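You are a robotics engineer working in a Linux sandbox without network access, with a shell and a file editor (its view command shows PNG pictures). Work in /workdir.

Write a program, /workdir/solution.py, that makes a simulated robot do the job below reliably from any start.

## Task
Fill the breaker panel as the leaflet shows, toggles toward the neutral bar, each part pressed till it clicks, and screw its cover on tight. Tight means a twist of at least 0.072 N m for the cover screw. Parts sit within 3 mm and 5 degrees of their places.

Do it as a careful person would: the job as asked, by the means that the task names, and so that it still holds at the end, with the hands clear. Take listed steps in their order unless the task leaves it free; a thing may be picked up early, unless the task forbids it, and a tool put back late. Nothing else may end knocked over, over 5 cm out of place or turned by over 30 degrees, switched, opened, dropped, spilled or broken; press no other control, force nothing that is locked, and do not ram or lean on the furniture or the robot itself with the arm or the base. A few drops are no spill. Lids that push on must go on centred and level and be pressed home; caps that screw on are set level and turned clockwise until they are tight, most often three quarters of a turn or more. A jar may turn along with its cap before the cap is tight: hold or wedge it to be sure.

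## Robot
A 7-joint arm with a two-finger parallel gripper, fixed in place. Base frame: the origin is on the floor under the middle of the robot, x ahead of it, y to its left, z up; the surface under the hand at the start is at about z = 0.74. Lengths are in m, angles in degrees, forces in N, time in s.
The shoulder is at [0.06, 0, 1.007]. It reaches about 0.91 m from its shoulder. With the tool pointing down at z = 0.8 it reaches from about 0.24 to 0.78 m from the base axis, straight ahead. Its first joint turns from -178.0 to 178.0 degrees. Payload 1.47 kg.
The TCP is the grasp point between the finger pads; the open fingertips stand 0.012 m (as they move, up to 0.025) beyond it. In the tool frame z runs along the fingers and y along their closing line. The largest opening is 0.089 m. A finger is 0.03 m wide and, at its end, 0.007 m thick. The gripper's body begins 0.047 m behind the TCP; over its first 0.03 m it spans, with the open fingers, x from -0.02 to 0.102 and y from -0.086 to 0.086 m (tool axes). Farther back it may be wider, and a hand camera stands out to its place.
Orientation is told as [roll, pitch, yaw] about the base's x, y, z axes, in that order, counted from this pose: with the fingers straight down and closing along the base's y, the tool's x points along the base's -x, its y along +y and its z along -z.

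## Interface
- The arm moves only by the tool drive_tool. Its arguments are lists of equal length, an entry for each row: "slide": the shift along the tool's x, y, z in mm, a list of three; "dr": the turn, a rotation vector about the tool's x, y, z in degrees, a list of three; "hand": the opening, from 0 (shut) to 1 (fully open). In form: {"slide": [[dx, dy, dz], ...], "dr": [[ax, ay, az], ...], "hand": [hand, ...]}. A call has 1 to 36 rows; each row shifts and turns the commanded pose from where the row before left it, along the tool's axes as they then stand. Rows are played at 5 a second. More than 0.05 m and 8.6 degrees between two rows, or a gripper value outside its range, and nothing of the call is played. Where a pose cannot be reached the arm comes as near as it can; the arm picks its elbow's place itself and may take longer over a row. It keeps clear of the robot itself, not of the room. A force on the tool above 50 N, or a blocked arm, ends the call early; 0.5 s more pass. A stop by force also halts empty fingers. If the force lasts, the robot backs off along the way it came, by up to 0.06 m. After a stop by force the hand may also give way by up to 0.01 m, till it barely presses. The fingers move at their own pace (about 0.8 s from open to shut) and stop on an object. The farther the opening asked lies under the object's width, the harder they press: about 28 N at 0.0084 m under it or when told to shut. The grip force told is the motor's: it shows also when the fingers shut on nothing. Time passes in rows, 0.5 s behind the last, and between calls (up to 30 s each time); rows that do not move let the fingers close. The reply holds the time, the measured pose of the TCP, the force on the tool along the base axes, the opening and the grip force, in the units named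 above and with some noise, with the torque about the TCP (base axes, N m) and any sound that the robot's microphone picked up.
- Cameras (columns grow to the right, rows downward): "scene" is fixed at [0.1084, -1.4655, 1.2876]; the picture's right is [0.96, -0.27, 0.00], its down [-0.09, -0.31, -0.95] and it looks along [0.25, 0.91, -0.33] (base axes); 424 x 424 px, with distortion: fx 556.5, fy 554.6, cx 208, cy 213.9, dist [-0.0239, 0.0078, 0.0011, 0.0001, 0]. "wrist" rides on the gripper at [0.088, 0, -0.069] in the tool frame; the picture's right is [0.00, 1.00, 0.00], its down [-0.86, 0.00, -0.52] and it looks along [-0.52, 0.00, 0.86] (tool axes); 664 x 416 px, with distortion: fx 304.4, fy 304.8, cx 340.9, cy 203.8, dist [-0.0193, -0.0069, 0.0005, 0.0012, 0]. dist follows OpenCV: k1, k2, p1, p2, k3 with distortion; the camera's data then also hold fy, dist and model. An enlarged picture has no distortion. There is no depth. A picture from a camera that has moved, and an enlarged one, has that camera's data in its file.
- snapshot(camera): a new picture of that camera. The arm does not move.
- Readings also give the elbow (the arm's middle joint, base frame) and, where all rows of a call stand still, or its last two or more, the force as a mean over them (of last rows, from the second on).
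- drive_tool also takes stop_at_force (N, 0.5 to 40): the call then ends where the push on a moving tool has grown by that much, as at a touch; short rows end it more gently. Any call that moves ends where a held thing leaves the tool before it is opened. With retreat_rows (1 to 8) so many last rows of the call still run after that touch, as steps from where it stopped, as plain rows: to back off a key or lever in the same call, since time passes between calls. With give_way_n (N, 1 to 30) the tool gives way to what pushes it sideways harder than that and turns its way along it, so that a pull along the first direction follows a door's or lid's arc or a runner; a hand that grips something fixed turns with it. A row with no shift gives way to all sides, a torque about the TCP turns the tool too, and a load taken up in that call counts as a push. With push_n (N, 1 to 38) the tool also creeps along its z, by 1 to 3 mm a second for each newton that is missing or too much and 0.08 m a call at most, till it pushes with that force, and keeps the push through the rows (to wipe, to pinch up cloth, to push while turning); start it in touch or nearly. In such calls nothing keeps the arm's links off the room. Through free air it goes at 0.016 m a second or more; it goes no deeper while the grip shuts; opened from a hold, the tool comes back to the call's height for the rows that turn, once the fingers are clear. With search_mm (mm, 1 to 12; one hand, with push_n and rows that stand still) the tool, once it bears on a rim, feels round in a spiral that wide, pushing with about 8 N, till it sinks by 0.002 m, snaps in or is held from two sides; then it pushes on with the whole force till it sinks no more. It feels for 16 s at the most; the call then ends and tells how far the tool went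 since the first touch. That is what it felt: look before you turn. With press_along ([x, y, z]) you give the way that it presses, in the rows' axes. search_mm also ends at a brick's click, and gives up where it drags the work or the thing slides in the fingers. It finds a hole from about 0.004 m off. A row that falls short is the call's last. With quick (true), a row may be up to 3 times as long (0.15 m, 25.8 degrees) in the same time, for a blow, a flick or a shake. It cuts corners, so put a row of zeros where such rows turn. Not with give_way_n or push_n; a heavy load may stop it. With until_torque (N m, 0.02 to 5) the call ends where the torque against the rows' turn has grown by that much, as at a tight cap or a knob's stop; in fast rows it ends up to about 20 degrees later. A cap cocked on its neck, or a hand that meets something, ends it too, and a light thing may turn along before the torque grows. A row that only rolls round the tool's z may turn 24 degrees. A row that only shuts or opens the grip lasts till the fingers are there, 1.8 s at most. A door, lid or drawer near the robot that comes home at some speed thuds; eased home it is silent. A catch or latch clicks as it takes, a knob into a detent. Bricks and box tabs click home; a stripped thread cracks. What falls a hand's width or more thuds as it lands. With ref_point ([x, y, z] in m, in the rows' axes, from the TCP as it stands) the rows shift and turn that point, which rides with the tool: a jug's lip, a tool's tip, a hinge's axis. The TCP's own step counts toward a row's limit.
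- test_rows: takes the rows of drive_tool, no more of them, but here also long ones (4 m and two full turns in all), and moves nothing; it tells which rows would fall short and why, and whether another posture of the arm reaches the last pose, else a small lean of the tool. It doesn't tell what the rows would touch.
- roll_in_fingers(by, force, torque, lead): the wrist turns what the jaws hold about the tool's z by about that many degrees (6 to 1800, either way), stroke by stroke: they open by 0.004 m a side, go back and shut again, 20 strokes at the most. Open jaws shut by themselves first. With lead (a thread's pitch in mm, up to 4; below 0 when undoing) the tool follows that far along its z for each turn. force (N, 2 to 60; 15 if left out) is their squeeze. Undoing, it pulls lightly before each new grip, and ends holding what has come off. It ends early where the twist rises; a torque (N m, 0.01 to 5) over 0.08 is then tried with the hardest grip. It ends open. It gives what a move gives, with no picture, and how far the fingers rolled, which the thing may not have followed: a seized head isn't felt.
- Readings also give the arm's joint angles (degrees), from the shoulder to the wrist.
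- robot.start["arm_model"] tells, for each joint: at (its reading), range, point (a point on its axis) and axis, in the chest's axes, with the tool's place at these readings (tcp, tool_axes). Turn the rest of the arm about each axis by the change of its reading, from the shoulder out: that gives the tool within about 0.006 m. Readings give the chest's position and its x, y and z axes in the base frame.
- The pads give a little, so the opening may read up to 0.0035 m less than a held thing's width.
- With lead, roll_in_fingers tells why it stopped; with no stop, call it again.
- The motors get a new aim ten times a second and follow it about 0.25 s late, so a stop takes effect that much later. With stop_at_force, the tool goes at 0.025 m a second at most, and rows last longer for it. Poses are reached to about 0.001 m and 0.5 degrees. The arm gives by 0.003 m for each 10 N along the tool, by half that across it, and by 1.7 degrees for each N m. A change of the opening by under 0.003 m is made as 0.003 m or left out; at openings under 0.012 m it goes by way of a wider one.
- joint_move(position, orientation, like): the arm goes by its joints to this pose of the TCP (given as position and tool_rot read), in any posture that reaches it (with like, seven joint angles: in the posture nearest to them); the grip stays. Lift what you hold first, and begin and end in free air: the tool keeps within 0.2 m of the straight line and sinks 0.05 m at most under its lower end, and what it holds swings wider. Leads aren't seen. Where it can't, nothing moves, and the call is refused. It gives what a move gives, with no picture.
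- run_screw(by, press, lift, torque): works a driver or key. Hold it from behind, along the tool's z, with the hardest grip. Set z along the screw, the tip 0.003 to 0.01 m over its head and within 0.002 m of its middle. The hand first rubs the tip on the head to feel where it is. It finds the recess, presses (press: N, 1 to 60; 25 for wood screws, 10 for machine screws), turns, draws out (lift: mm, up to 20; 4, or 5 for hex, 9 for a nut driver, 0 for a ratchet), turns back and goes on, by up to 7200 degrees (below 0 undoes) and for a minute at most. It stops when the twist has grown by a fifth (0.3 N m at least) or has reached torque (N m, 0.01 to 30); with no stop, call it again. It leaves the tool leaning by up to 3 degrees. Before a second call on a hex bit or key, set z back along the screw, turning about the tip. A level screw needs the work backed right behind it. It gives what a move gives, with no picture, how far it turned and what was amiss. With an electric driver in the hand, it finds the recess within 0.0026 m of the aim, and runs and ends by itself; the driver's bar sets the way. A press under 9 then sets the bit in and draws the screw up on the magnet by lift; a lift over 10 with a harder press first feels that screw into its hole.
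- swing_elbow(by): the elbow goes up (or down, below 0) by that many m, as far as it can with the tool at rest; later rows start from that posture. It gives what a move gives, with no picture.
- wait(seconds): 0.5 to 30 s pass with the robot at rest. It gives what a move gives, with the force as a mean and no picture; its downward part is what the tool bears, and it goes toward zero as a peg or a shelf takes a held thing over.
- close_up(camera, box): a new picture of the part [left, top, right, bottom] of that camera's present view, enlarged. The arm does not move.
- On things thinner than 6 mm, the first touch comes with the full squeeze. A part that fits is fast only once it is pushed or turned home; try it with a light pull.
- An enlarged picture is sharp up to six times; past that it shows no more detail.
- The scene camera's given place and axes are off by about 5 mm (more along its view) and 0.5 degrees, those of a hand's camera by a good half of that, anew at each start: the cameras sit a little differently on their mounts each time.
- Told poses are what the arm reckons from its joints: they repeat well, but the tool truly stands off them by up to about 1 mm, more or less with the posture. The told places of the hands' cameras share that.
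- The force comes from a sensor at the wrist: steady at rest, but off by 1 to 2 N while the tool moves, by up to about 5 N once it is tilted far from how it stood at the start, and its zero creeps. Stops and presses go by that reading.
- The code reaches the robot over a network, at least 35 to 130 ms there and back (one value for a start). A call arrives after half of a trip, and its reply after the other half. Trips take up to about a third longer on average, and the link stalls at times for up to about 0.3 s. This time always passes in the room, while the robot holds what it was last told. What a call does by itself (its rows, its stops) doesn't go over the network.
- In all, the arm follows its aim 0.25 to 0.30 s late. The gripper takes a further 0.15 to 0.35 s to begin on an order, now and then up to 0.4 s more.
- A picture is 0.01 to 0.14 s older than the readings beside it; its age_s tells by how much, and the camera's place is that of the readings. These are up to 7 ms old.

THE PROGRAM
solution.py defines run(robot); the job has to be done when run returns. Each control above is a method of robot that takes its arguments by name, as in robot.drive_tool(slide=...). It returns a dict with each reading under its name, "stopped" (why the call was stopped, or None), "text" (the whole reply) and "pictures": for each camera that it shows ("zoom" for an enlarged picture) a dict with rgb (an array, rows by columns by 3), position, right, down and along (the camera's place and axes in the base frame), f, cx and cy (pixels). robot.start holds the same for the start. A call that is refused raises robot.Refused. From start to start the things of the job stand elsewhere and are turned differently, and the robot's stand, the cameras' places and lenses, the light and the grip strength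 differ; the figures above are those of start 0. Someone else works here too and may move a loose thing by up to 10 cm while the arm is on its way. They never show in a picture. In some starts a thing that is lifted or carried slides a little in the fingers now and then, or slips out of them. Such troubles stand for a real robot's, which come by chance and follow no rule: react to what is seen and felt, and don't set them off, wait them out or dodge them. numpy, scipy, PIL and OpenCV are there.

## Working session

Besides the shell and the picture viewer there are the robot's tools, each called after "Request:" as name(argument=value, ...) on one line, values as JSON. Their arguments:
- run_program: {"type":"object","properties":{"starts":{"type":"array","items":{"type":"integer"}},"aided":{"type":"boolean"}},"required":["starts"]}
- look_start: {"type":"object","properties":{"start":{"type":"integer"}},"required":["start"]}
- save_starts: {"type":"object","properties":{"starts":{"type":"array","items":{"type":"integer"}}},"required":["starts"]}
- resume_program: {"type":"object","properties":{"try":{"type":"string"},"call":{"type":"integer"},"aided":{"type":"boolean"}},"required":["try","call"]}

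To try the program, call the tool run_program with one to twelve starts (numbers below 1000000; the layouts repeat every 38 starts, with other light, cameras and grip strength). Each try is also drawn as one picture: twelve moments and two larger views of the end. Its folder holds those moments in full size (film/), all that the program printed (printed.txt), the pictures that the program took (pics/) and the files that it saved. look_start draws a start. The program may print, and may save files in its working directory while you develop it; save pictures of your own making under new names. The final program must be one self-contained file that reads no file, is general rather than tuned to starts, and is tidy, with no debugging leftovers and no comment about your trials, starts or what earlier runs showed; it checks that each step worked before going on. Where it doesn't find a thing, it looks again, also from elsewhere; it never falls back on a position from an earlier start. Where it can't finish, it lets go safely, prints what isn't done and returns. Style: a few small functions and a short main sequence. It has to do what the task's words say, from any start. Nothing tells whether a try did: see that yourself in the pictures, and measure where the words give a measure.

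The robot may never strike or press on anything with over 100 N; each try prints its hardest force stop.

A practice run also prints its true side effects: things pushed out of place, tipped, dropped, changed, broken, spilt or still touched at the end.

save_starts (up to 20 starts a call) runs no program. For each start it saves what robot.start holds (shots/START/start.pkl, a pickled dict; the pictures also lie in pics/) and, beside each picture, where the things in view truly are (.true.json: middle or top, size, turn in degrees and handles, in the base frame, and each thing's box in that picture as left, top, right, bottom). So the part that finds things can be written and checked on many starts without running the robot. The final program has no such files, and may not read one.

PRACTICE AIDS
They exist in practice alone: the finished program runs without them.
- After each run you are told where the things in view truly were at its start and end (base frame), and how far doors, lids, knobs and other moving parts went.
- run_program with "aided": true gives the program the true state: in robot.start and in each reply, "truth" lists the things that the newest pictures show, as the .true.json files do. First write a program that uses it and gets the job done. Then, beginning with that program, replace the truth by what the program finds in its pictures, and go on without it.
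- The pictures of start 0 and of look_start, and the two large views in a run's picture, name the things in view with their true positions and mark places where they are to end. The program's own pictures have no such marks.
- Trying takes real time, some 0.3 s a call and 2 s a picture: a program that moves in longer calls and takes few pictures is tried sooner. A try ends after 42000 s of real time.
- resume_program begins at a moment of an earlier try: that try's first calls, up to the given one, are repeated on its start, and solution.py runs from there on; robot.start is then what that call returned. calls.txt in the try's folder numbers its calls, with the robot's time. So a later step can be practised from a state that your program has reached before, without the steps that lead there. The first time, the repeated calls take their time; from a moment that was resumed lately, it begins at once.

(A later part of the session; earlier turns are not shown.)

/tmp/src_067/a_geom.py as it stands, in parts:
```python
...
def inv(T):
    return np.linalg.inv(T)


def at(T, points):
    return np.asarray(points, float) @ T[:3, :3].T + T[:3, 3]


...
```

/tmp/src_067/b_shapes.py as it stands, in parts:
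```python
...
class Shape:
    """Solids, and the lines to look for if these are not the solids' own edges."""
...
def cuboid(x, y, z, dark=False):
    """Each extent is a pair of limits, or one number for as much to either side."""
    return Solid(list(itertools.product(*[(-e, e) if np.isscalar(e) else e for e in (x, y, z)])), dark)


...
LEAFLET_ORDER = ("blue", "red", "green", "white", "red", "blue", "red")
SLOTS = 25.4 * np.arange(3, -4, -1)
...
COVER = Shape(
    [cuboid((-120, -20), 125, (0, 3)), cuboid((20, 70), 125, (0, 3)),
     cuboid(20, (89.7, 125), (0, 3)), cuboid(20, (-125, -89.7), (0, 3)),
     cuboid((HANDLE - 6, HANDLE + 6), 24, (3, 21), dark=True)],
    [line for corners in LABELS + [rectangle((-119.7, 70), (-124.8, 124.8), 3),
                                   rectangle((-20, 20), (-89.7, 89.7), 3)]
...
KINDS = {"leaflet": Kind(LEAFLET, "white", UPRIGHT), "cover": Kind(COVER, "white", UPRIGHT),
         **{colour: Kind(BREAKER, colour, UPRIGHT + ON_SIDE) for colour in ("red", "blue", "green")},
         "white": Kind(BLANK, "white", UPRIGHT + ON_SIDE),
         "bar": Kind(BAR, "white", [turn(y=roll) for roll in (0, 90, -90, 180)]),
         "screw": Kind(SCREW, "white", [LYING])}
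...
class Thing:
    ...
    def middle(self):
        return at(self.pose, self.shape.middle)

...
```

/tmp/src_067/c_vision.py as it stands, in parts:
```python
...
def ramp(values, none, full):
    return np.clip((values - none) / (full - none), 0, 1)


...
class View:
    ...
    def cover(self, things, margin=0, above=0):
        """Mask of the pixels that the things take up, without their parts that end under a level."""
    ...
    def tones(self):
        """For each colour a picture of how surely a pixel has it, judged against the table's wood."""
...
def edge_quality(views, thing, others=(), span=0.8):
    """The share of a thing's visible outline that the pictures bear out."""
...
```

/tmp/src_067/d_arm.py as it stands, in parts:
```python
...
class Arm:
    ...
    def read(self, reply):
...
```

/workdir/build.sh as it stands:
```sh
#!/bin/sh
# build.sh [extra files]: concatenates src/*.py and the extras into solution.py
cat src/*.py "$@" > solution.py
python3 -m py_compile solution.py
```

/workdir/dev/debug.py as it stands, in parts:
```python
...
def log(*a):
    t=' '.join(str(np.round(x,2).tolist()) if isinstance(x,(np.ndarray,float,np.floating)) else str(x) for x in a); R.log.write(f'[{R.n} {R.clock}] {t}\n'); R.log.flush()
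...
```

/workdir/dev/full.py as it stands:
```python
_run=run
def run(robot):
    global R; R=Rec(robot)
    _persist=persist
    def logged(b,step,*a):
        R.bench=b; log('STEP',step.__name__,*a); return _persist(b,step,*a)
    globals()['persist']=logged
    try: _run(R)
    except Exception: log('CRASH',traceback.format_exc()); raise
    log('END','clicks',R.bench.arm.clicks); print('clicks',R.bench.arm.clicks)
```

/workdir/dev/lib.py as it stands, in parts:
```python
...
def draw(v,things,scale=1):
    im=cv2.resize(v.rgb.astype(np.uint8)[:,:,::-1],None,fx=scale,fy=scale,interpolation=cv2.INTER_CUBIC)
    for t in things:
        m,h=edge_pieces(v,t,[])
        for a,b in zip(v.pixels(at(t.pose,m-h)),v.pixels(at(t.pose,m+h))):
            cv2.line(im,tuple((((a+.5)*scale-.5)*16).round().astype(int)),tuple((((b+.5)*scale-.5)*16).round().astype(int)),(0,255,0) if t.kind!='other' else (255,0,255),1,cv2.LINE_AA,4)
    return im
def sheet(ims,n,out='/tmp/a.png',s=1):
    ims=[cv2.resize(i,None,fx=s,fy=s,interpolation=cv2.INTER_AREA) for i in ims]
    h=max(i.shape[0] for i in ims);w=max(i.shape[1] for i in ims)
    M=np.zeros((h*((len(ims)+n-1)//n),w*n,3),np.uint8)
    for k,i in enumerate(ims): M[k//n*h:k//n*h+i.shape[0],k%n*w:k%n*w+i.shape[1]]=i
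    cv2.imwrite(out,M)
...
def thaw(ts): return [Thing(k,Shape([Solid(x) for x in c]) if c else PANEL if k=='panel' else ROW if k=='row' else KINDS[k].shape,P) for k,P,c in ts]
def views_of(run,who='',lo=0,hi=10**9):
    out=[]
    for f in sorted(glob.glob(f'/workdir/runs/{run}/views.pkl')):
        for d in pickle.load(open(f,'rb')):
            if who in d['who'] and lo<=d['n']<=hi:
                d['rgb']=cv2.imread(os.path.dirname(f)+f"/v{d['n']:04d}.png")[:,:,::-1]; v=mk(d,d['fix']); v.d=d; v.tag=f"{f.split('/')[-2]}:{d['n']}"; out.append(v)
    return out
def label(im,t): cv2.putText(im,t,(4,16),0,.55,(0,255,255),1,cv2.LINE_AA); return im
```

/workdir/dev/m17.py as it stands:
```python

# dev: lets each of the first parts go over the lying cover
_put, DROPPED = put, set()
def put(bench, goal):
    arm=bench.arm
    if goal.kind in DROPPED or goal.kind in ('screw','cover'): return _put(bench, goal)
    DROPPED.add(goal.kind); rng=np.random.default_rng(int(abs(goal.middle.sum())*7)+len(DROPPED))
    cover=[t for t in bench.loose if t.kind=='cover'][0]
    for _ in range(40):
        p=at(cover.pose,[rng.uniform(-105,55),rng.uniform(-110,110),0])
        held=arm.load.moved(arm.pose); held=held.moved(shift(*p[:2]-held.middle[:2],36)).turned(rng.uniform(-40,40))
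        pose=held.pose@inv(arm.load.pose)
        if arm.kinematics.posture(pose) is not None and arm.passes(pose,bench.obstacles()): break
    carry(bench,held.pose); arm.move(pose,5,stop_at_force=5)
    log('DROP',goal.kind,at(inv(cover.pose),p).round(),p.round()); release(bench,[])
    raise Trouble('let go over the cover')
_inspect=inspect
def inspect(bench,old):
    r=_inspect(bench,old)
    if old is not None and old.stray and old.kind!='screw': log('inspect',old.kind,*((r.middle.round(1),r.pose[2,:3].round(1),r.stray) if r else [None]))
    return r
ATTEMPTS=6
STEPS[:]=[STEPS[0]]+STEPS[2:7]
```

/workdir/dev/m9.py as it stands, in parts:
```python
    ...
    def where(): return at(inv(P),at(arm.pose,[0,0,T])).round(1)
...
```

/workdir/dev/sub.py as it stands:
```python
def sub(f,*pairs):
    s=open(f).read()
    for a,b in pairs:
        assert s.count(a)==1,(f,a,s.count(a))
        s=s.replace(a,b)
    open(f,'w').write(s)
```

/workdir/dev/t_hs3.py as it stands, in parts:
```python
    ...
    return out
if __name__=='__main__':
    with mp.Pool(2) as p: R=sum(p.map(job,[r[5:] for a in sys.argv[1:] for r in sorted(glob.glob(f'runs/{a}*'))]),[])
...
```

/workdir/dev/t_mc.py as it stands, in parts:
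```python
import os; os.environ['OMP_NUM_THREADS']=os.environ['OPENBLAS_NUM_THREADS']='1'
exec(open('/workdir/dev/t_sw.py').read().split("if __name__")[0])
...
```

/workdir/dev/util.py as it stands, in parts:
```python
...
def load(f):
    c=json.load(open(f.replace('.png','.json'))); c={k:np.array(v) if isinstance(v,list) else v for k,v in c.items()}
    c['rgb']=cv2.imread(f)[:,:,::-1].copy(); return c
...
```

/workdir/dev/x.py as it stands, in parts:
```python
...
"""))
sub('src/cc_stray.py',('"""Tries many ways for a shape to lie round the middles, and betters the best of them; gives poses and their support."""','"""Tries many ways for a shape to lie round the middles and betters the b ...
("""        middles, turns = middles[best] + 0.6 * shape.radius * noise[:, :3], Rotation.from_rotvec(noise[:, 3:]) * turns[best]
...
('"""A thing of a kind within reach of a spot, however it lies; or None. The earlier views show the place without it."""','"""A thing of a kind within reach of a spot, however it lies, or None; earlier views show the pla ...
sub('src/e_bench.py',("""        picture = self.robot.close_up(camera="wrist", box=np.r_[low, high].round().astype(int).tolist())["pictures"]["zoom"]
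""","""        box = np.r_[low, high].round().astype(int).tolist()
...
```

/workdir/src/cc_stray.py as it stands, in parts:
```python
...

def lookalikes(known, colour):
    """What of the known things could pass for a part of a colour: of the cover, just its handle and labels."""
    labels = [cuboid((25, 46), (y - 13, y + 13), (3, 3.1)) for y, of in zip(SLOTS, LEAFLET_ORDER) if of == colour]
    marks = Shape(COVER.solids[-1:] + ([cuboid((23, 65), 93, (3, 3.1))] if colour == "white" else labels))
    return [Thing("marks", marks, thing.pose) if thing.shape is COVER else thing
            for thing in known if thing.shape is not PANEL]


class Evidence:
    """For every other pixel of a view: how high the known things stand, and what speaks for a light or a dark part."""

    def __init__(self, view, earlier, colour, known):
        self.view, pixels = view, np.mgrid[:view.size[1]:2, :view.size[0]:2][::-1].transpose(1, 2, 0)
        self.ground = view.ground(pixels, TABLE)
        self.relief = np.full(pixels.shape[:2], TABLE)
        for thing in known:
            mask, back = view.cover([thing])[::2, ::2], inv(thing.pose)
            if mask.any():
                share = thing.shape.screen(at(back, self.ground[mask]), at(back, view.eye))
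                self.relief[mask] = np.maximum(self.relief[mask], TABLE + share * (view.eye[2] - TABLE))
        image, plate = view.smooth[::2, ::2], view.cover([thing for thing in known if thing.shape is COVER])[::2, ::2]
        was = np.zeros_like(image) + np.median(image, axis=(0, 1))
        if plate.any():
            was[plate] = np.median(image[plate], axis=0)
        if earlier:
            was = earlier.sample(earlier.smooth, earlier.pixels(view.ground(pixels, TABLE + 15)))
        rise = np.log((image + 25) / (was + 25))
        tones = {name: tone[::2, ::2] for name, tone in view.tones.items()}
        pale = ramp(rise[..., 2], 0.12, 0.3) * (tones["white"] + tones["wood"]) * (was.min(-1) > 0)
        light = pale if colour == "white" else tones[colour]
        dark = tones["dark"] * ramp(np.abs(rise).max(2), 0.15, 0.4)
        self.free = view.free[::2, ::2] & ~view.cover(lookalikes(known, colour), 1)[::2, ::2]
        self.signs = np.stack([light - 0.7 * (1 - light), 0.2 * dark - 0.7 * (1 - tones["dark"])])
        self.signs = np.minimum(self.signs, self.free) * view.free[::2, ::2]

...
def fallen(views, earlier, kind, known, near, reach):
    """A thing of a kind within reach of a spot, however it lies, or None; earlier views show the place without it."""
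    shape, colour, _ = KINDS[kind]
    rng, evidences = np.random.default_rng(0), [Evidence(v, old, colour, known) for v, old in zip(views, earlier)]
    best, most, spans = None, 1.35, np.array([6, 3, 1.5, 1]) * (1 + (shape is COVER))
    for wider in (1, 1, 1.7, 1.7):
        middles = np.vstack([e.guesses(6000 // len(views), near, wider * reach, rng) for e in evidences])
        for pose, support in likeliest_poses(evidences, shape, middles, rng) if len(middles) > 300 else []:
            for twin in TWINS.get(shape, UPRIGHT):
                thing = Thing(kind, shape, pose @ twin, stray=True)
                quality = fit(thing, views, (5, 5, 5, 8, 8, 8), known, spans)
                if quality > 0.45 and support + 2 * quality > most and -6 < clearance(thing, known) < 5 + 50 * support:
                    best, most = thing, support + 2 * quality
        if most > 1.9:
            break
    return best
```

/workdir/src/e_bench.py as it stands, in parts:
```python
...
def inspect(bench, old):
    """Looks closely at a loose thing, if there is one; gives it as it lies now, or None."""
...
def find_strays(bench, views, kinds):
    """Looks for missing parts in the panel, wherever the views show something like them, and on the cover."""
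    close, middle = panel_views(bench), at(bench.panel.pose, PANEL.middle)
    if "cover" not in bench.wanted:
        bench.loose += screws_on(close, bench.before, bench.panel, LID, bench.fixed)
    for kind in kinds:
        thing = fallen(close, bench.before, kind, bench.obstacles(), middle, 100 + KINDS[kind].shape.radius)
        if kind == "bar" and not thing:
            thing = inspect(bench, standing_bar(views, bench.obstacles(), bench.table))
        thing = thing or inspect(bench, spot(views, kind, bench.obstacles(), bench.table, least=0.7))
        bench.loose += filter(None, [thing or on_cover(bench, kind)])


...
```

```bash
cd /workdir; sed -n 43,52p dev/lib.py | cut -c1-260; for s in 33 29 36 31; do echo == $s; grep -E 'DROP|fallen|inspect ' runs/068_start$s/log.txt | grep -v 'fit ' | cut -c1-110 | tail -7; done; cat > /tmp/t6.py <<'E'
exec(open('/workdir/dev/lib.py').read())
ims=[]
for s,last in ((33,0),(29,0),(36,0),(31,1)):
    V=[d for d in pickle.load(open(f'runs/068_start{s}/views.pkl','rb')) if 'on_cover' in d['who'] and 'inspect' not in d['who']]
    V=V[-3:] if last else V[:3]
    for d in V[:2]: ims.append(label(cv2.imread(f'runs/068_start{s}/v{d["n"]:04d}.png'),f'{s} {d["n"]}'))
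sheet(ims,4,s=0.6)
E
python3 /tmp/t6.py
```

```text
def thaw(ts): return [Thing(k,Shape([Solid(x) for x in c]) if c else PANEL if k=='panel' else ROW if k=='row' else KINDS[k].shape,P) for k,P,c in ts]
def views_of(run,who='',lo=0,hi=10**9):
    out=[]
    for f in sorted(glob.glob(f'/workdir/runs/{run}/views.pkl')):
        for d in pickle.load(open(f,'rb')):
            if who in d['who'] and lo<=d['n']<=hi:
                d['rgb']=cv2.imread(os.path.dirname(f)+f"/v{d['n']:04d}.png")[:,:,::-1]; v=mk(d,d['fix']); v.d=d; v.tag=f"{f.split('/')[-2]}:{d['n']}"; out.append(v)
    return out
def label(im,t): cv2.putText(im,t,(4,16),0,.55,(0,255,255),1,cv2.LINE_AA); return im
== 33
[146 439.0] fallen bar None cpu 10.06
[172 503.9] fallen red [396.0, 175.0, 775.0] [-0.0, 0.0, 1.0] 0.699999988079071 cpu 24.53
[172 503.9] fallen bar None cpu 40.72
[178 542.9] fallen bar None cpu 9.78
[204 606.9] fallen red [396.0, 175.0, 775.0] [-0.0, 0.0, 1.0] 0.699999988079071 cpu 24.33
[204 606.9] fallen bar None cpu 44.02
[210 646.6] fallen bar None cpu 11.8
== 29
[108 302.5] fallen bar None cpu 24.09
[134 375.7] fallen bar None cpu 39.71
[146 437.1] fallen bar None cpu 14.06
[172 493.9] fallen bar None cpu 37.59
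[178 532.9] fallen bar None cpu 20.53
[204 599.1] fallen bar None cpu 42.77
[210 638.7] fallen bar None cpu 24.14
== 36
[134 381.1] fallen bar None cpu 37.96
[140 419.4] fallen bar None cpu 18.83
[166 488.7] fallen red [607.0, 363.0, 774.0] [-0.0, 0.2, 1.0] 0.6299999952316284 cpu 25.21
[166 488.7] fallen bar None cpu 40.28
[172 527.1] fallen bar None cpu 19.25
[198 594.1] fallen bar None cpu 38.59
[204 632.3] fallen bar None cpu 22.7
== 31
[624 1401.1] fallen red [675.0, 306.0, 756.0] [0.0, -1.0, -0.0] 0.8799999952316284 cpu 3.47
[650 1448.6] fallen white None cpu 28.03
[656 1487.5] fallen white None cpu 11.84
[656 1487.5] fallen red None cpu 26.22
[664 1529.9] fallen red [675.0, 306.0, 756.0] [0.0, -1.0, -0.0] 0.8600000143051147 cpu 3.45
[690 1577.8] fallen cover None cpu 40.08
[706 1634.9] fallen white None cpu 10.11
```

View /tmp/a.png

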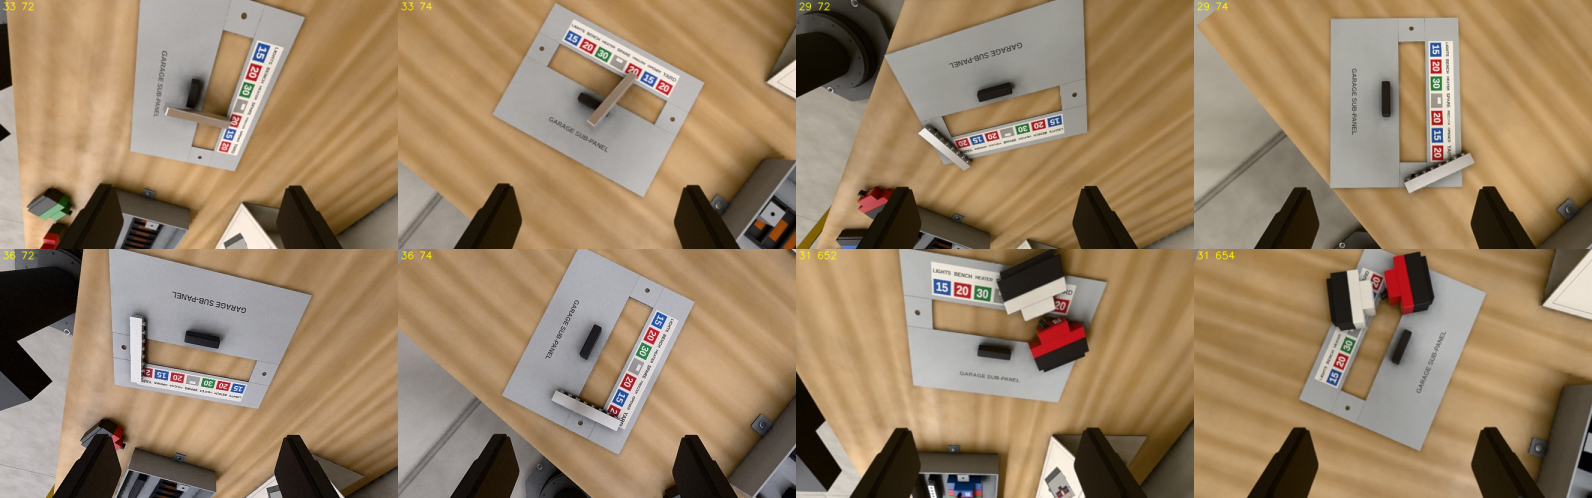

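```bash
cd /workdir && python3 - <<'E'
exec(open('/workdir/dev/sub.py').read())
sub('src/cc_stray.py',('''def lookalikes(known, colour):
    """What of the known things could pass for a part of a colour: of the cover, just its handle and labels."""
    labels = [cuboid((25, 46), (y - 13, y + 13), (3, 3.1)) for y, of in zip(SLOTS, LEAFLET_ORDER) if of == colour]
    marks = Shape(COVER.solids[-1:] + ([cuboid((23, 65), 93, (3, 3.1))] if colour == "white" else labels))
''','''def lookalikes(known, kind):
    """What of the known things could pass for a part of a kind: of the cover, just its handle and labels."""
    labels = [cuboid((25, 46), (y - 13, y + 13), (3, 3.1)) for y, of in zip(SLOTS, LEAFLET_ORDER) if of == kind]
    marks = Shape(COVER.solids[-1:] + (labels or [cuboid((23, 65), 93, (3, 3.1))]))
'''),
('''    def __init__(self, view, earlier, colour, known):''','''    def __init__(self, view, earlier, kind, known):'''),
('''        pale = ramp(rise[..., 2], 0.12, 0.3) * (tones["white"] + tones["wood"]) * (was.min(-1) > 0)
        light = pale if colour == "white" else tones[colour]
''','''        pale = np.where(plate, ramp(np.abs(rise).max(2), 0.05, 0.14), ramp(rise[..., 2], 0.12, 0.3))
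        pale *= (tones["white"] + tones["wood"]) * (was.min(-1) > 0)
        light = pale if KINDS[kind].colour == "white" else tones[kind]
'''),
('''lookalikes(known, colour), 1)''','''lookalikes(known, kind), 1)'''),
('''    shape, colour, _ = KINDS[kind]
    rng, evidences = np.random.default_rng(0), [Evidence(v, old, colour, known) for v, old in zip(views, earlier)]''',
'''    shape, rng = KINDS[kind].shape, np.random.default_rng(0)
    evidences = [Evidence(view, old, kind, known) for view, old in zip(views, earlier)]'''))
E
cat > dev/t_oc.py <<'E'
import os; os.environ['OMP_NUM_THREADS']=os.environ['OPENBLAS_NUM_THREADS']='1'
exec(open('/workdir/dev/lib.py').read())
import multiprocessing as mp,re
def cases():
    out=[]
    for run in sorted(glob.glob('runs/068_*')+glob.glob('runs/069_*')):
        drops=[(int(l[1:].split()[0]),l.split()[3],np.array(eval(l[l.rindex('['):]))) for l in open(run+'/log.txt') if ' DROP ' in l]
        V=[d['n'] for d in pickle.load(open(run+'/views.pkl','rb')) if 'on_cover' in d['who'] and 'inspect' not in d['who']]
        count=collections.Counter()
        for k in range(0,len(V),3):
            n,kind,p=[x for x in drops if x[0]<V[k]][-1]; count[kind]+=1
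            if count[kind]<=2: out.append((run[5:],V[k],V[k+2],kind,p))
    return out
def job(a):
    (run,lo,hi,kind,p),ask=a; vs=views_of(run,'on_cover',lo,hi); known=thaw(vs[0].d['things']); cover=[t for t in known if t.kind=='cover'][0]
    t=fallen(vs,[None]*3,ask,known,cover.middle,160)
    if t: cv2.imwrite(f'/tmp/oc_{run}_{lo}_{ask}.png',label(draw(vs[1],[t]),f'{run} {lo} {ask}'))
    return f'{run[4:]}:{lo} {kind}?{ask} '+('None' if t is None else f'off {np.linalg.norm((t.middle-p)[:2]):.0f} z {t.middle[2]:.0f} q {edge_quality(vs,t,known):.2f}')
if __name__=='__main__':
    os.system('rm -f /tmp/oc_*'); C=cases()
    if sys.argv[1]=='pos': J=[(c,c[3]) for c in C if c[3] in('bar','white')]
    else: J=[(c,k) for c in C if c[3] in('blue','green') for k in('bar','white')][:16]
    with mp.Pool(2) as p:
        for r in p.imap(job,J): print(r,flush=True)
E
timeout 570 python3 dev/t_oc.py pos
```

```text
start29:72 bar?bar off 6 z 749 q 0.66
start29:104 bar?bar off 6 z 749 q 0.71
start31:538 white?white off 1 z 756 q 0.67
start31:612 white?white off 1 z 756 q 0.69
start33:72 bar?bar None
start33:104 bar?bar None
start36:72 bar?bar off 8 z 745 q 0.54
start36:104 bar?bar None
```

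```bash
cd /workdir && cat > /tmp/t7.py <<'E'
exec(open('/workdir/dev/lib.py').read())
ims=[]
for run,lo in (('068_start33',72),('068_start36',104)):
    vs=views_of(run,'on_cover',lo,lo+4); known=thaw(vs[0].d['things'])
    for v in vs:
        e=Evidence(v,None,'bar',known); s=e.signs[0]
        ims.append(np.dstack([(128+127*s).clip(0,255).astype(np.uint8)]*3))
    for v in vs: ims.append(cv2.resize(draw(v,[t for t in known if t.kind=='cover']),ims[0].shape[1::-1],interpolation=cv2.INTER_AREA))
sheet(ims,6,s=0.8)
E
python3 /tmp/t7.py
```

```text
(no output)
```

View /tmp/a.png

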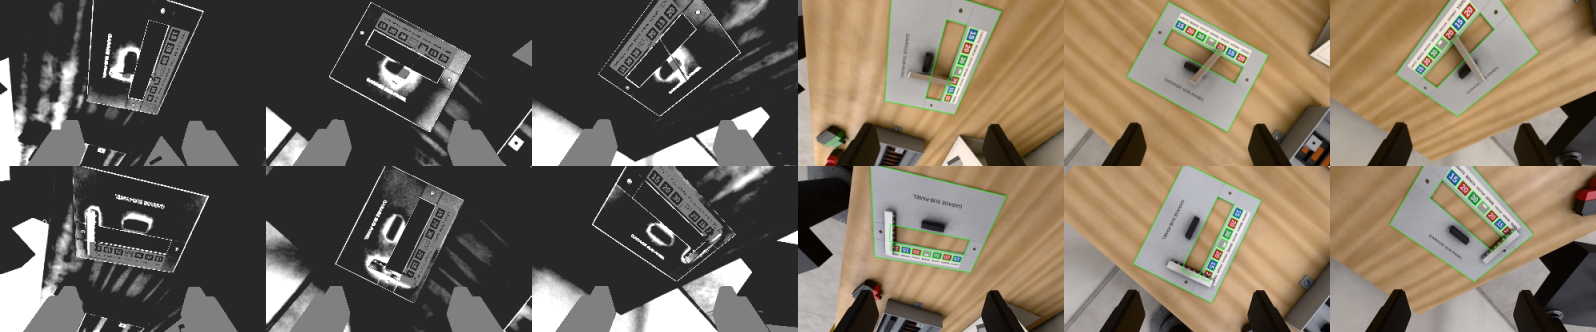

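```bash
cd /workdir && python3 - <<'E'
exec(open('/workdir/dev/sub.py').read())
sub('src/cc_stray.py',('''        pale = np.where(plate, ramp(np.abs(rise).max(2), 0.05, 0.14), ramp(rise[..., 2], 0.12, 0.3))
        pale *= (tones["white"] + tones["wood"]) * (was.min(-1) > 0)
''','''        # The cover is pale itself, so a part stands out less from it.
        pale = ramp(rise.max(2) * 3 * plate + rise[..., 2] * ~plate, 0.12, 0.3)
        pale *= (tones["white"] + tones["wood"]) * (was.min(-1) > 0)
'''))
E
timeout 250 python3 dev/t_oc.py pos; grep -E 'DROP|fallen|inspect |locate|next_move|TROUBLE' runs/068_start28/log.txt | grep -v 'fit ' | sed -n '/DROP green/,/DROP white/p' | cut -c1-140 | head -24;  grep -E 'DROP|fallen|inspect |locate|next_move|TROUBLE' runs/068_start31/log.txt | grep -v 'fit ' | sed -n '/DROP bar/,/DROP blue/p' | cut -c1-140 | head -16
```

```text
start29:72 bar?bar None
start29:104 bar?bar None
start31:538 white?white off 1 z 756 q 0.67
start31:612 white?white off 1 z 756 q 0.69
start33:72 bar?bar off 112 z 744 q 0.45
start33:104 bar?bar None
start36:72 bar?bar None
start36:104 bar?bar None
[274 588.7] DROP green [-56.0, -70.0, 0.0] [333.0, 234.0, 740.0]
[302 635.9] fallen green [341.0, 192.0, 779.0] [0.9, -0.4, 0.0] 0.800000011920929 cpu 11.18
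[302 635.9] locate green [340.8, 192.4, 779.1] up [0.9, -0.4, 0.0] stray
[302 635.9] next_move green [341.0, 192.0, 779.0] w 60 play 12.0 flaw 25.0 slant 33.63 -> 30.0 [570.0, 200.0, 752.0] cpu 0.18
[307 658.1] take TROUBLE the fingers missed the green part
[335 703.4] fallen green [338.0, 203.0, 780.0] [1.0, -0.0, -0.0] 0.7099999785423279 cpu 13.12
[335 703.4] locate green [338.3, 202.9, 779.6] up [1.0, -0.0, -0.0] stray
[335 703.4] next_move green [338.0, 203.0, 780.0] w 60 play 12.0 flaw 28.0 slant 43.81 -> 45.0 [570.0, 200.0, 752.0] cpu 0.25
[341 729.0] take TROUBLE the fingers missed the green part
[369 772.5] fallen green [341.0, 194.0, 778.0] [0.9, -0.3, -0.0] 0.6700000166893005 cpu 12.32
[369 772.5] locate green [341.1, 193.9, 777.8] up [0.9, -0.3, -0.0] stray
[369 772.5] next_move green [341.0, 194.0, 778.0] w 60 play 12.0 flaw 25.0 slant 40.47 -> 30.0 [570.0, 200.0, 752.0] cpu 0.16
[374 795.1] take TROUBLE the fingers missed the green part
[402 838.0] fallen green [339.0, 199.0, 775.0] [0.9, -0.4, -0.0] 0.6899999976158142 cpu 10.72
[402 838.0] locate green [338.8, 199.2, 775.1] up [0.9, -0.4, -0.0] stray
[402 838.0] next_move green [339.0, 199.0, 775.0] w 60 play 12.0 flaw 28.0 slant 39.36 -> 30.0 [570.0, 200.0, 752.0] cpu 0.17
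[408 860.8] take TROUBLE the fingers missed the green part
[436 902.0] fallen green None cpu 13.09
[442 924.6] fallen green [331.0, 226.0, 756.0] [0.0, -1.0, 0.0] 0.7400000095367432 cpu 3.98
[450 939.3] fallen green [331.0, 226.0, 756.0] [0.0, -1.0, -0.0] 0.8899999856948853 cpu 3.58
[450 939.3] inspect green [331.0, 226.1, 755.7] [0.0, -1.0, -0.0] True
[450 939.3] locate green [331.0, 226.1, 755.7] up [0.0, -1.0, -0.0] stray
[450 939.3] next_move green [331.0, 226.0, 756.0] w 72 play 12.0 flaw 3.5 slant 0.67 -> 0.0 [570.0, 200.0, 752.0] cpu 0.2
[470 980.4] locate green [568.5, 198.7, 752.2] up [0.0, -1.0, 0.0] 
[44 103.8] DROP bar [-5.0, -50.0, 0.0] [645.0, 313.0, 740.0]
[67 155.1] fallen bar [645.0, 309.0, 749.0] [-1.0, -0.0, -0.1] 0.7200000286102295 cpu 7.19
[67 155.1] locate bar [645.4, 309.3, 748.7] up [-1.0, -0.0, -0.1] stray
[67 155.1] next_move bar [645.0, 309.0, 749.0] w 16 play 12.0 flaw 8.43 slant 5.45 -> 0.0 [490.0, 140.0, 746.0] cpu 0.22
[87 193.3] fallen bar [492.0, 140.0, 746.0] [-1.0, 0.0, -0.1] 0.7300000190734863 cpu 6.41
[87 193.3] locate bar [492.1, 140.0, 746.3] up [-1.0, 0.0, -0.1] stray
[87 193.3] next_move bar [492.0, 140.0, 746.0] w 16 play 12.0 flaw 1.43 slant 7.02 -> 0.0 [490.0, 140.0, 746.0] cpu 0.15
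[107 232.1] fallen bar [492.0, 138.0, 748.0] [1.0, 0.0, -0.2] 0.75 cpu 7.35
[107 232.1] locate bar [492.2, 138.4, 747.7] up [1.0, 0.0, -0.2] stray
[107 232.1] next_move bar [492.0, 138.0, 748.0] w 16 play 12.0 flaw 1.43 slant 14.2 -> 0.0 [490.0, 140.0, 746.0] cpu 0.16
[127 271.5] fallen bar [494.0, 142.0, 748.0] [-1.0, -0.0, -0.2] 0.7200000286102295 cpu 7.71
[127 271.5] locate bar [493.5, 143.5, 746.0] up [-1.0, 0.0, 0.0] 
[127 271.5] next_move bar [493.0, 144.0, 746.0] w 16 play 12.0 flaw 8.0 slant 30.0 -> 60.0 [490.0, 140.0, 790.0] cpu 0.15
[139 308.0] next_move bar [490.0, 140.0, 790.0] w 12 play 12.0 flaw 15.0 slant 45.0 -> 45.0 [490.0, 140.0, 750.0] cpu 0.16
[174 382.5] locate bar [491.8, 139.3, 749.5] up [0.0, 0.0, 1.0] 
[174 382.5] next_move bar [492.0, 139.0, 750.0] w 12 play 12.0 flaw 0.0 slant 0.0 cpu 0.01
```

```bash
cd /workdir && python3 - <<'E'
exec(open('/workdir/dev/sub.py').read())
sub('src/cc_stray.py',('''        # The cover is pale itself, so a part stands out less from it.
        pale = ramp(rise.max(2) * 3 * plate + rise[..., 2] * ~plate, 0.12, 0.3)
''','''        # The cover is pale itself, so on it any change counts.
        pale = np.where(plate, ramp(np.abs(rise).max(2), 0.05, 0.14), ramp(rise[..., 2], 0.12, 0.3))
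'''))
sub('src/e_bench.py',('''        if kind == "bar" and not thing:
''','''        if thing and np.linalg.norm((thing.middle - middle)[:2]) > 160:
            thing = inspect(bench, thing) or thing
        if kind == "bar" and not thing:
'''))
E
cat > /tmp/t8.py <<'E'
import os; os.environ['OMP_NUM_THREADS']=os.environ['OPENBLAS_NUM_THREADS']='1'
exec(open('/workdir/dev/lib.py').read())
import multiprocessing as mp
def job(a):
    run,lo,ask=a; vs=views_of(run,'on_cover',lo,lo+4); known=thaw(vs[0].d['things']); cover=[t for t in known if t.kind=='cover'][0]
    t=fallen(vs,[None]*3,ask,known,cover.middle,160)
    return f'{run[4:]}:{lo} ?{ask} '+('None' if t is None else f'{at(inv(cover.pose),t.middle).round()} q {edge_quality(vs,t,known):.2f}')
J=[(r,72,k) for r in('068_start29','068_start33','068_start36') for k in('white','red','green','blue')]+[('068_start28',438,k) for k in('bar','white','red','blue')]
with mp.Pool(2) as p: print(*p.map(job,J),sep='\n')
E
timeout 500 python3 /tmp/t8.py
```

```text
start29:72 ?white None
start29:72 ?red None
start29:72 ?green None
start29:72 ?blue None
start33:72 ?white None
start33:72 ?red None
start33:72 ?green None
start33:72 ?blue None
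start36:72 ?white None
start36:72 ?red None
start36:72 ?green None
start36:72 ?blue None
start28:438 ?bar None
start28:438 ?white None
start28:438 ?red None
start28:438 ?blue None
```

```bash
cd /workdir && ./build.sh dev/debug.py dev/m17.py dev/full.py && awk 'length > 120 {print FILENAME": "FNR}' src/*.py
```

```text
(no output)
```

Request:
run_program(starts=[28,29,36,31], aided=true)

```text
start 28: the program ran to its end; ended at 1320 s after 585 calls; force stops 0; side effects: none; picture: runs/069_start28/film.png
truly, at the start (base frame, m): panel cover middle [0.39, 0.289, 0.75], turned -113.0 degrees; fifteen amp breaker middle [0.441, -0.525, 0.752], turned 74.0 degrees; twenty amp breaker middle [0.61, -0.106, 0.752], turned 178.0 degrees; thirty amp breaker middle [0.401, -0.246, 0.752], turned -177.0 degrees; blank filler middle [0.582, -0.503, 0.752], turned -72.0 degrees; twenty amp breaker middle [0.319, -0.459, 0.752], turned 23.0 degrees; fifteen amp breaker middle [0.309, -0.11, 0.752], turned -93.0 degrees; twenty amp breaker middle [0.305, 0.046, 0.752], turned -14.0 degrees; neutral bar middle [0.643, 0.011, 0.746], turned 69.0 degrees; cover screw middle [0.434, -0.37, 0.743], turned -133.0 degrees
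truly, at the end (base frame, m): panel cover middle [0.39, 0.289, 0.75], turned -113.0 degrees; fifteen amp breaker middle [0.441, -0.525, 0.752], turned 74.0 degrees; twenty amp breaker middle [0.61, -0.106, 0.752], turned 178.0 degrees; thirty amp breaker middle [0.485, -0.005, 0.782], turned -90.0 degrees; blank filler middle [0.485, -0.03, 0.777], turned -90.0 degrees; twenty amp breaker middle [0.319, -0.459, 0.752], turned 23.0 degrees; fifteen amp breaker middle [0.485, 0.046, 0.782], turned -90.0 degrees; twenty amp breaker middle [0.485, 0.021, 0.782], turned -90.0 degrees; neutral bar middle [0.407, -0.03, 0.768], turned -90.0 degrees; cover screw middle [0.434, -0.37, 0.743], turned -133.0 degrees; breaker panel leaflet middle [0.788, -0.113, 0.873], turned -89.0 degrees; cross screwdriver middle [0.634, -0.294, 0.755], turned -103.0 degrees
Trouble: let go over the cover.
Trouble: the bar part has slipped out.
Trouble: let go over the cover.
Trouble: the blue part has slipped out.
Trouble: let go over the cover.
Trouble: the green part has slipped out.
Trouble: the green part did not come down as it should.
Trouble: let go over the cover.
The panel is filled and closed.
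clicks 5

start 29: the program ran to its end; ended at 1311 s after 614 calls; force stops 0; side effects: none; picture: runs/069_start29/film.png
truly, at the start (base frame, m): panel cover middle [0.524, 0.436, 0.75], turned -130.0 degrees; fifteen amp breaker middle [0.457, -0.477, 0.752], turned 135.0 degrees; twenty amp breaker middle [0.532, -0.281, 0.752], turned -144.0 degrees; thirty amp breaker middle [0.434, -0.158, 0.752], turned -17.0 degrees; blank filler middle [0.769, -0.391, 0.752], turned -7.0 degrees; twenty amp breaker middle [0.554, -0.174, 0.752], turned 86.0 degrees; fifteen amp breaker middle [0.455, -0.044, 0.752], turned 126.0 degrees; twenty amp breaker middle [0.446, 0.127, 0.752], turned -26.0 degrees; neutral bar middle [0.686, 0.207, 0.746], turned 154.0 degrees; cover screw middle [0.619, -0.159, 0.743], turned -124.0 degrees; cross screwdriver middle [0.683, -0.254, 0.755], turned -87.0 degrees
truly, at the end (base frame, m): panel cover middle [0.524, 0.436, 0.75], turned -130.0 degrees; fifteen amp breaker middle [0.635, 0.096, 0.782], turned -90.0 degrees; twenty amp breaker middle [0.532, -0.281, 0.752], turned -144.0 degrees; thirty amp breaker middle [0.635, 0.045, 0.782], turned -90.0 degrees; blank filler middle [0.635, 0.02, 0.777], turned -90.0 degrees; twenty amp breaker middle [0.554, -0.174, 0.752], turned 86.0 degrees; fifteen amp breaker middle [0.675, 0.332, 0.752], turned 26.0 degrees; twenty amp breaker middle [0.635, 0.071, 0.782], turned -90.0 degrees; neutral bar middle [0.557, 0.02, 0.768], turned -90.0 degrees; cover screw middle [0.749, -0.062, 0.743], turned -36.0 degrees; breaker panel leaflet middle [0.909, -0.02, 0.873], turned -83.0 degrees; cross screwdriver middle [0.683, -0.254, 0.755], turned -87.0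 degrees
Trouble: let go over the cover.
Trouble: let go over the cover.
Trouble: the blue part is not where it was.
Trouble: let go over the cover.
Trouble: let go over the cover.
Trouble: let go over the cover.
The panel is filled and closed.
clicks 5

start 36: the program ran to its end; ended at 1251 s after 539 calls; force stops 0; side effects: none; picture: runs/069_start36/film.png
truly, at the start (base frame, m): panel cover middle [0.166, 0.529, 0.75], turned -121.0 degrees; fifteen amp breaker middle [0.663, 0.149, 0.752], turned -140.0 degrees; twenty amp breaker middle [0.607, 0.363, 0.776], turned 34.0 degrees; thirty amp breaker middle [0.625, -0.09, 0.752], turned -125.0 degrees; blank filler middle [0.482, 0.079, 0.752], turned 17.0 degrees; twenty amp breaker middle [0.645, 0.03, 0.752], turned 57.0 degrees; fifteen amp breaker middle [0.399, 0.182, 0.776], turned 69.0 degrees; twenty amp breaker middle [0.284, 0.295, 0.752], turned -159.0 degrees; neutral bar middle [0.4, 0.606, 0.746], turned 148.0 degrees; cover screw middle [0.674, 0.356, 0.743], turned -79.0 degrees; cover screw middle [0.788, -0.084, 0.744], turned -17.0 degrees
truly, at the end (base frame, m): panel cover middle [0.166, 0.529, 0.75], turned -121.0 degrees; fifteen amp breaker middle [0.663, 0.149, 0.752], turned -140.0 degrees; twenty amp breaker middle [0.47, 0.358, 0.782], turned -45.0 degrees; thirty amp breaker middle [0.488, 0.34, 0.782], turned -45.0 degrees; blank filler middle [0.506, 0.322, 0.777], turned 135.0 degrees; twenty amp breaker middle [0.645, 0.03, 0.752], turned 57.0 degrees; fifteen amp breaker middle [0.452, 0.376, 0.782], turned -45.0 degrees; twenty amp breaker middle [0.284, 0.295, 0.752], turned -159.0 degrees; neutral bar middle [0.45, 0.266,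 0.768], turned 135.0 degrees; cover screw middle [0.674, 0.356, 0.743], turned -79.0 degrees; cover screw middle [0.788, -0.084, 0.744], turned -17.0 degrees; breaker panel leaflet middle [0.669, 0.567, 0.873], turned -48.0 degrees; cross screwdriver middle [0.817, 0.172, 0.755], turned -26.0 degrees
Trouble: let go over the cover.
Trouble: no bar part is in sight.
Trouble: no bar part is in sight.
Trouble: let go over the cover.
Trouble: let go over the cover.
Trouble: let go over the cover.
The panel is filled and closed.
clicks 5

start 31: the program ran to its end; ended at 1162 s after 546 calls; force stops 0; side effects: none; picture: runs/069_start31/film.png
truly, at the start (base frame, m): panel cover middle [0.591, 0.298, 0.75], turned -6.0 degrees; fifteen amp breaker middle [0.512, -0.403, 0.752], turned 106.0 degrees; twenty amp breaker middle [0.513, -0.265, 0.752], turned -33.0 degrees; thirty amp breaker middle [0.394, -0.299, 0.752], turned -166.0 degrees; blank filler middle [0.584, -0.572, 0.752], turned 141.0 degrees; twenty amp breaker middle [0.647, -0.207, 0.752], turned 10.0 degrees; fifteen amp breaker middle [0.379, -0.575, 0.752], turned -1.0 degrees; twenty amp breaker middle [0.339, -0.097, 0.752], turned -37.0 degrees; neutral bar middle [0.543, 0.119, 0.746], turned 126.0 degrees; cover screw middle [0.425, -0.453, 0.744], turned 5.0 degrees; cover screw middle [0.724, -0.383, 0.743], turned 106.0 degrees
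truly, at the end (base frame, m): panel cover middle [0.591, 0.298, 0.75], turned -6.0 degrees; fifteen amp breaker middle [0.535, -0.004, 0.782], turned -90.0 degrees; twenty amp breaker middle [0.535, -0.029, 0.782], turned -90.0 degrees; thirty amp breaker middle [0.535, -0.055, 0.782], turned -90.0 degrees; blank filler middle [0.535, -0.08, 0.777], turned 90.0 degrees; twenty amp breaker middle [0.647, -0.207, 0.752], turned 10.0 degrees; fifteen amp breaker middle [0.379, -0.575, 0.752], turned -1.0 degrees; twenty amp breaker middle [0.681, 0.317, 0.755], turned -123.0 degrees; neutral bar middle [0.457, -0.08, 0.768], turned -90.0 degrees; cover screw middle [0.425, -0.453, 0.744], turned 5.0 degrees; breaker panel leaflet middle [0.808, -0.101, 0.873], turned -89.0 degrees; cross screwdriver middle [0.61, -0.37, 0.755], turned -90.0 degrees
Trouble: let go over the cover.
Trouble: let go over the cover.
Trouble: let go over the cover.
Trouble: let go over the cover.
Trouble: let go over the cover.
The panel is filled and closed.
clicks 5
```

```bash
cd /workdir && ./build.sh && cp solution.py dev/solution_070.py && diff dev/solution_067.py solution.py; awk 'length > 120' solution.py; ls runs | grep -E 'start(29[6-9]|30[0-9]|31[0-9])$'
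```

```text
874a875,882
> def lookalikes(known, kind):
>     """What of the known things could pass for a part of a kind: of the cover, just its handle and labels."""
>     labels = [cuboid((25, 46), (y - 13, y + 13), (3, 3.1)) for y, of in zip(SLOTS, LEAFLET_ORDER) if of == kind]
>     marks = Shape(COVER.solids[-1:] + (labels or [cuboid((23, 65), 93, (3, 3.1))]))
>     return [Thing("marks", marks, thing.pose) if thing.shape is COVER else thing
>             for thing in known if thing.shape is not PANEL]
> 
> 
878c886
<     def __init__(self, view, earlier, colour, known):
---
>     def __init__(self, view, earlier, kind, known):
887c895,898
<         was = np.median(view.smooth, axis=(0, 1))
---
>         image, plate = view.smooth[::2, ::2], view.cover([thing for thing in known if thing.shape is COVER])[::2, ::2]
>         was = np.zeros_like(image) + np.median(image, axis=(0, 1))
>         if plate.any():
>             was[plate] = np.median(image[plate], axis=0)
890c901
<         rise = np.log((view.smooth[::2, ::2] + 25) / (was + 25))
---
>         rise = np.log((image + 25) / (was + 25))
892,893c903,906
<         pale = ramp(rise[..., 2], 0.12, 0.3) * (tones["white"] + tones["wood"]) * (was.min(-1) > 0)
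<         light = pale if colour == "white" else tones[colour]
---
>         # The cover is pale itself, so on it any change counts.
>         pale = np.where(plate, ramp(np.abs(rise).max(2), 0.05, 0.14), ramp(rise[..., 2], 0.12, 0.3))
>         pale *= (tones["white"] + tones["wood"]) * (was.min(-1) > 0)
>         light = pale if KINDS[kind].colour == "white" else tones[kind]
895c908
<         self.free = view.free[::2, ::2] & ~view.cover([t for t in known if t.shape is not PANEL], 1)[::2, ::2]
---
>         self.free = view.free[::2, ::2] & ~view.cover(lookalikes(known, kind), 1)[::2, ::2]
947,948c960,961
<     shape, colour, _ = KINDS[kind]
<     rng, evidences = np.random.default_rng(0), [Evidence(v, old, colour, known) for v, old in zip(views, earlier)]
---
>     shape, rng = KINDS[kind].shape, np.random.default_rng(0)
>     evidences = [Evidence(view, old, kind, known) for view, old in zip(views, earlier)]
1371a1385,1391
> def on_cover(bench, kind):
>     """A part of a kind that lies on the loose cover, or None."""
>     cover = next((thing for thing in bench.loose if thing.shape is COVER), None)
>     views = cover and bench.look_round(cover.middle, 170, 300)
>     return cover and inspect(bench, fallen(views, [None] * 3, kind, bench.obstacles(), cover.middle, 160))
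> 
> 
1373c1393
<     """Looks for missing parts in and on the panel, and wherever the views show something like them."""
---
>     """Looks for missing parts in the panel, wherever the views show something like them, and on the cover."""
1378a1399,1400
>         if thing and np.linalg.norm((thing.middle - middle)[:2]) > 160:
>             thing = inspect(bench, thing) or thing
1382c1404
<         bench.loose += filter(None, [thing])
---
>         bench.loose += filter(None, [thing or on_cover(bench, kind)])
```

```bash
cd /workdir && cmp solution.py dev/solution_070.py && echo same && wc -l solution.py && python -c "import ast;ast.parse(open('solution.py').read())" && grep -n "open(\|pickle\|truth\|debug" solution.py | head
```

```text
same
2077 solution.py
```

```bash
cd /workdir; ls runs | tail -20
```

```text
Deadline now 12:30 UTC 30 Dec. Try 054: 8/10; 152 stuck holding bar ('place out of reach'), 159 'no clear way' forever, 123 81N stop
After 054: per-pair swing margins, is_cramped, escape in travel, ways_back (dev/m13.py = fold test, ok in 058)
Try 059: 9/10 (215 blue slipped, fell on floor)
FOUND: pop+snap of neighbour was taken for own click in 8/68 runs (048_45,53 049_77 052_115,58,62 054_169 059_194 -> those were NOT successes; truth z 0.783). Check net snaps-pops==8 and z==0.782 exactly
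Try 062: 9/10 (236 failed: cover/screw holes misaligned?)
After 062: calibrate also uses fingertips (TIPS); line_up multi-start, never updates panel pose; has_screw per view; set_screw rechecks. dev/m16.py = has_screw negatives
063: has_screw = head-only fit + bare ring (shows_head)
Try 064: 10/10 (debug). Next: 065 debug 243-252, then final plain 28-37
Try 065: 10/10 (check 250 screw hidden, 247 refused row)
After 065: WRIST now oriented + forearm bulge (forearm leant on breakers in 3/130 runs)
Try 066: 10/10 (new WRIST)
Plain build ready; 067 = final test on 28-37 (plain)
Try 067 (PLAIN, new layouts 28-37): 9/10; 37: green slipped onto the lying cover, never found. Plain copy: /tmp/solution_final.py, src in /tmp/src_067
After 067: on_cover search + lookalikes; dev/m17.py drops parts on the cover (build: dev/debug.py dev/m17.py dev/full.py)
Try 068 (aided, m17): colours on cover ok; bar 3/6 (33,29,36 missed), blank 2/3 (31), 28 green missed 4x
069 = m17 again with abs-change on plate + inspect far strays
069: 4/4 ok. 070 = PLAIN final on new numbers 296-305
067_start28
067_start29
067_start30
067_start31
067_start32
067_start33
067_start34
067_start35
067_start36
067_start37
068_start28
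068_start29
068_start31
068_start33
068_start36
068_start37
069_start28
069_start29
069_start31
069_start36
```

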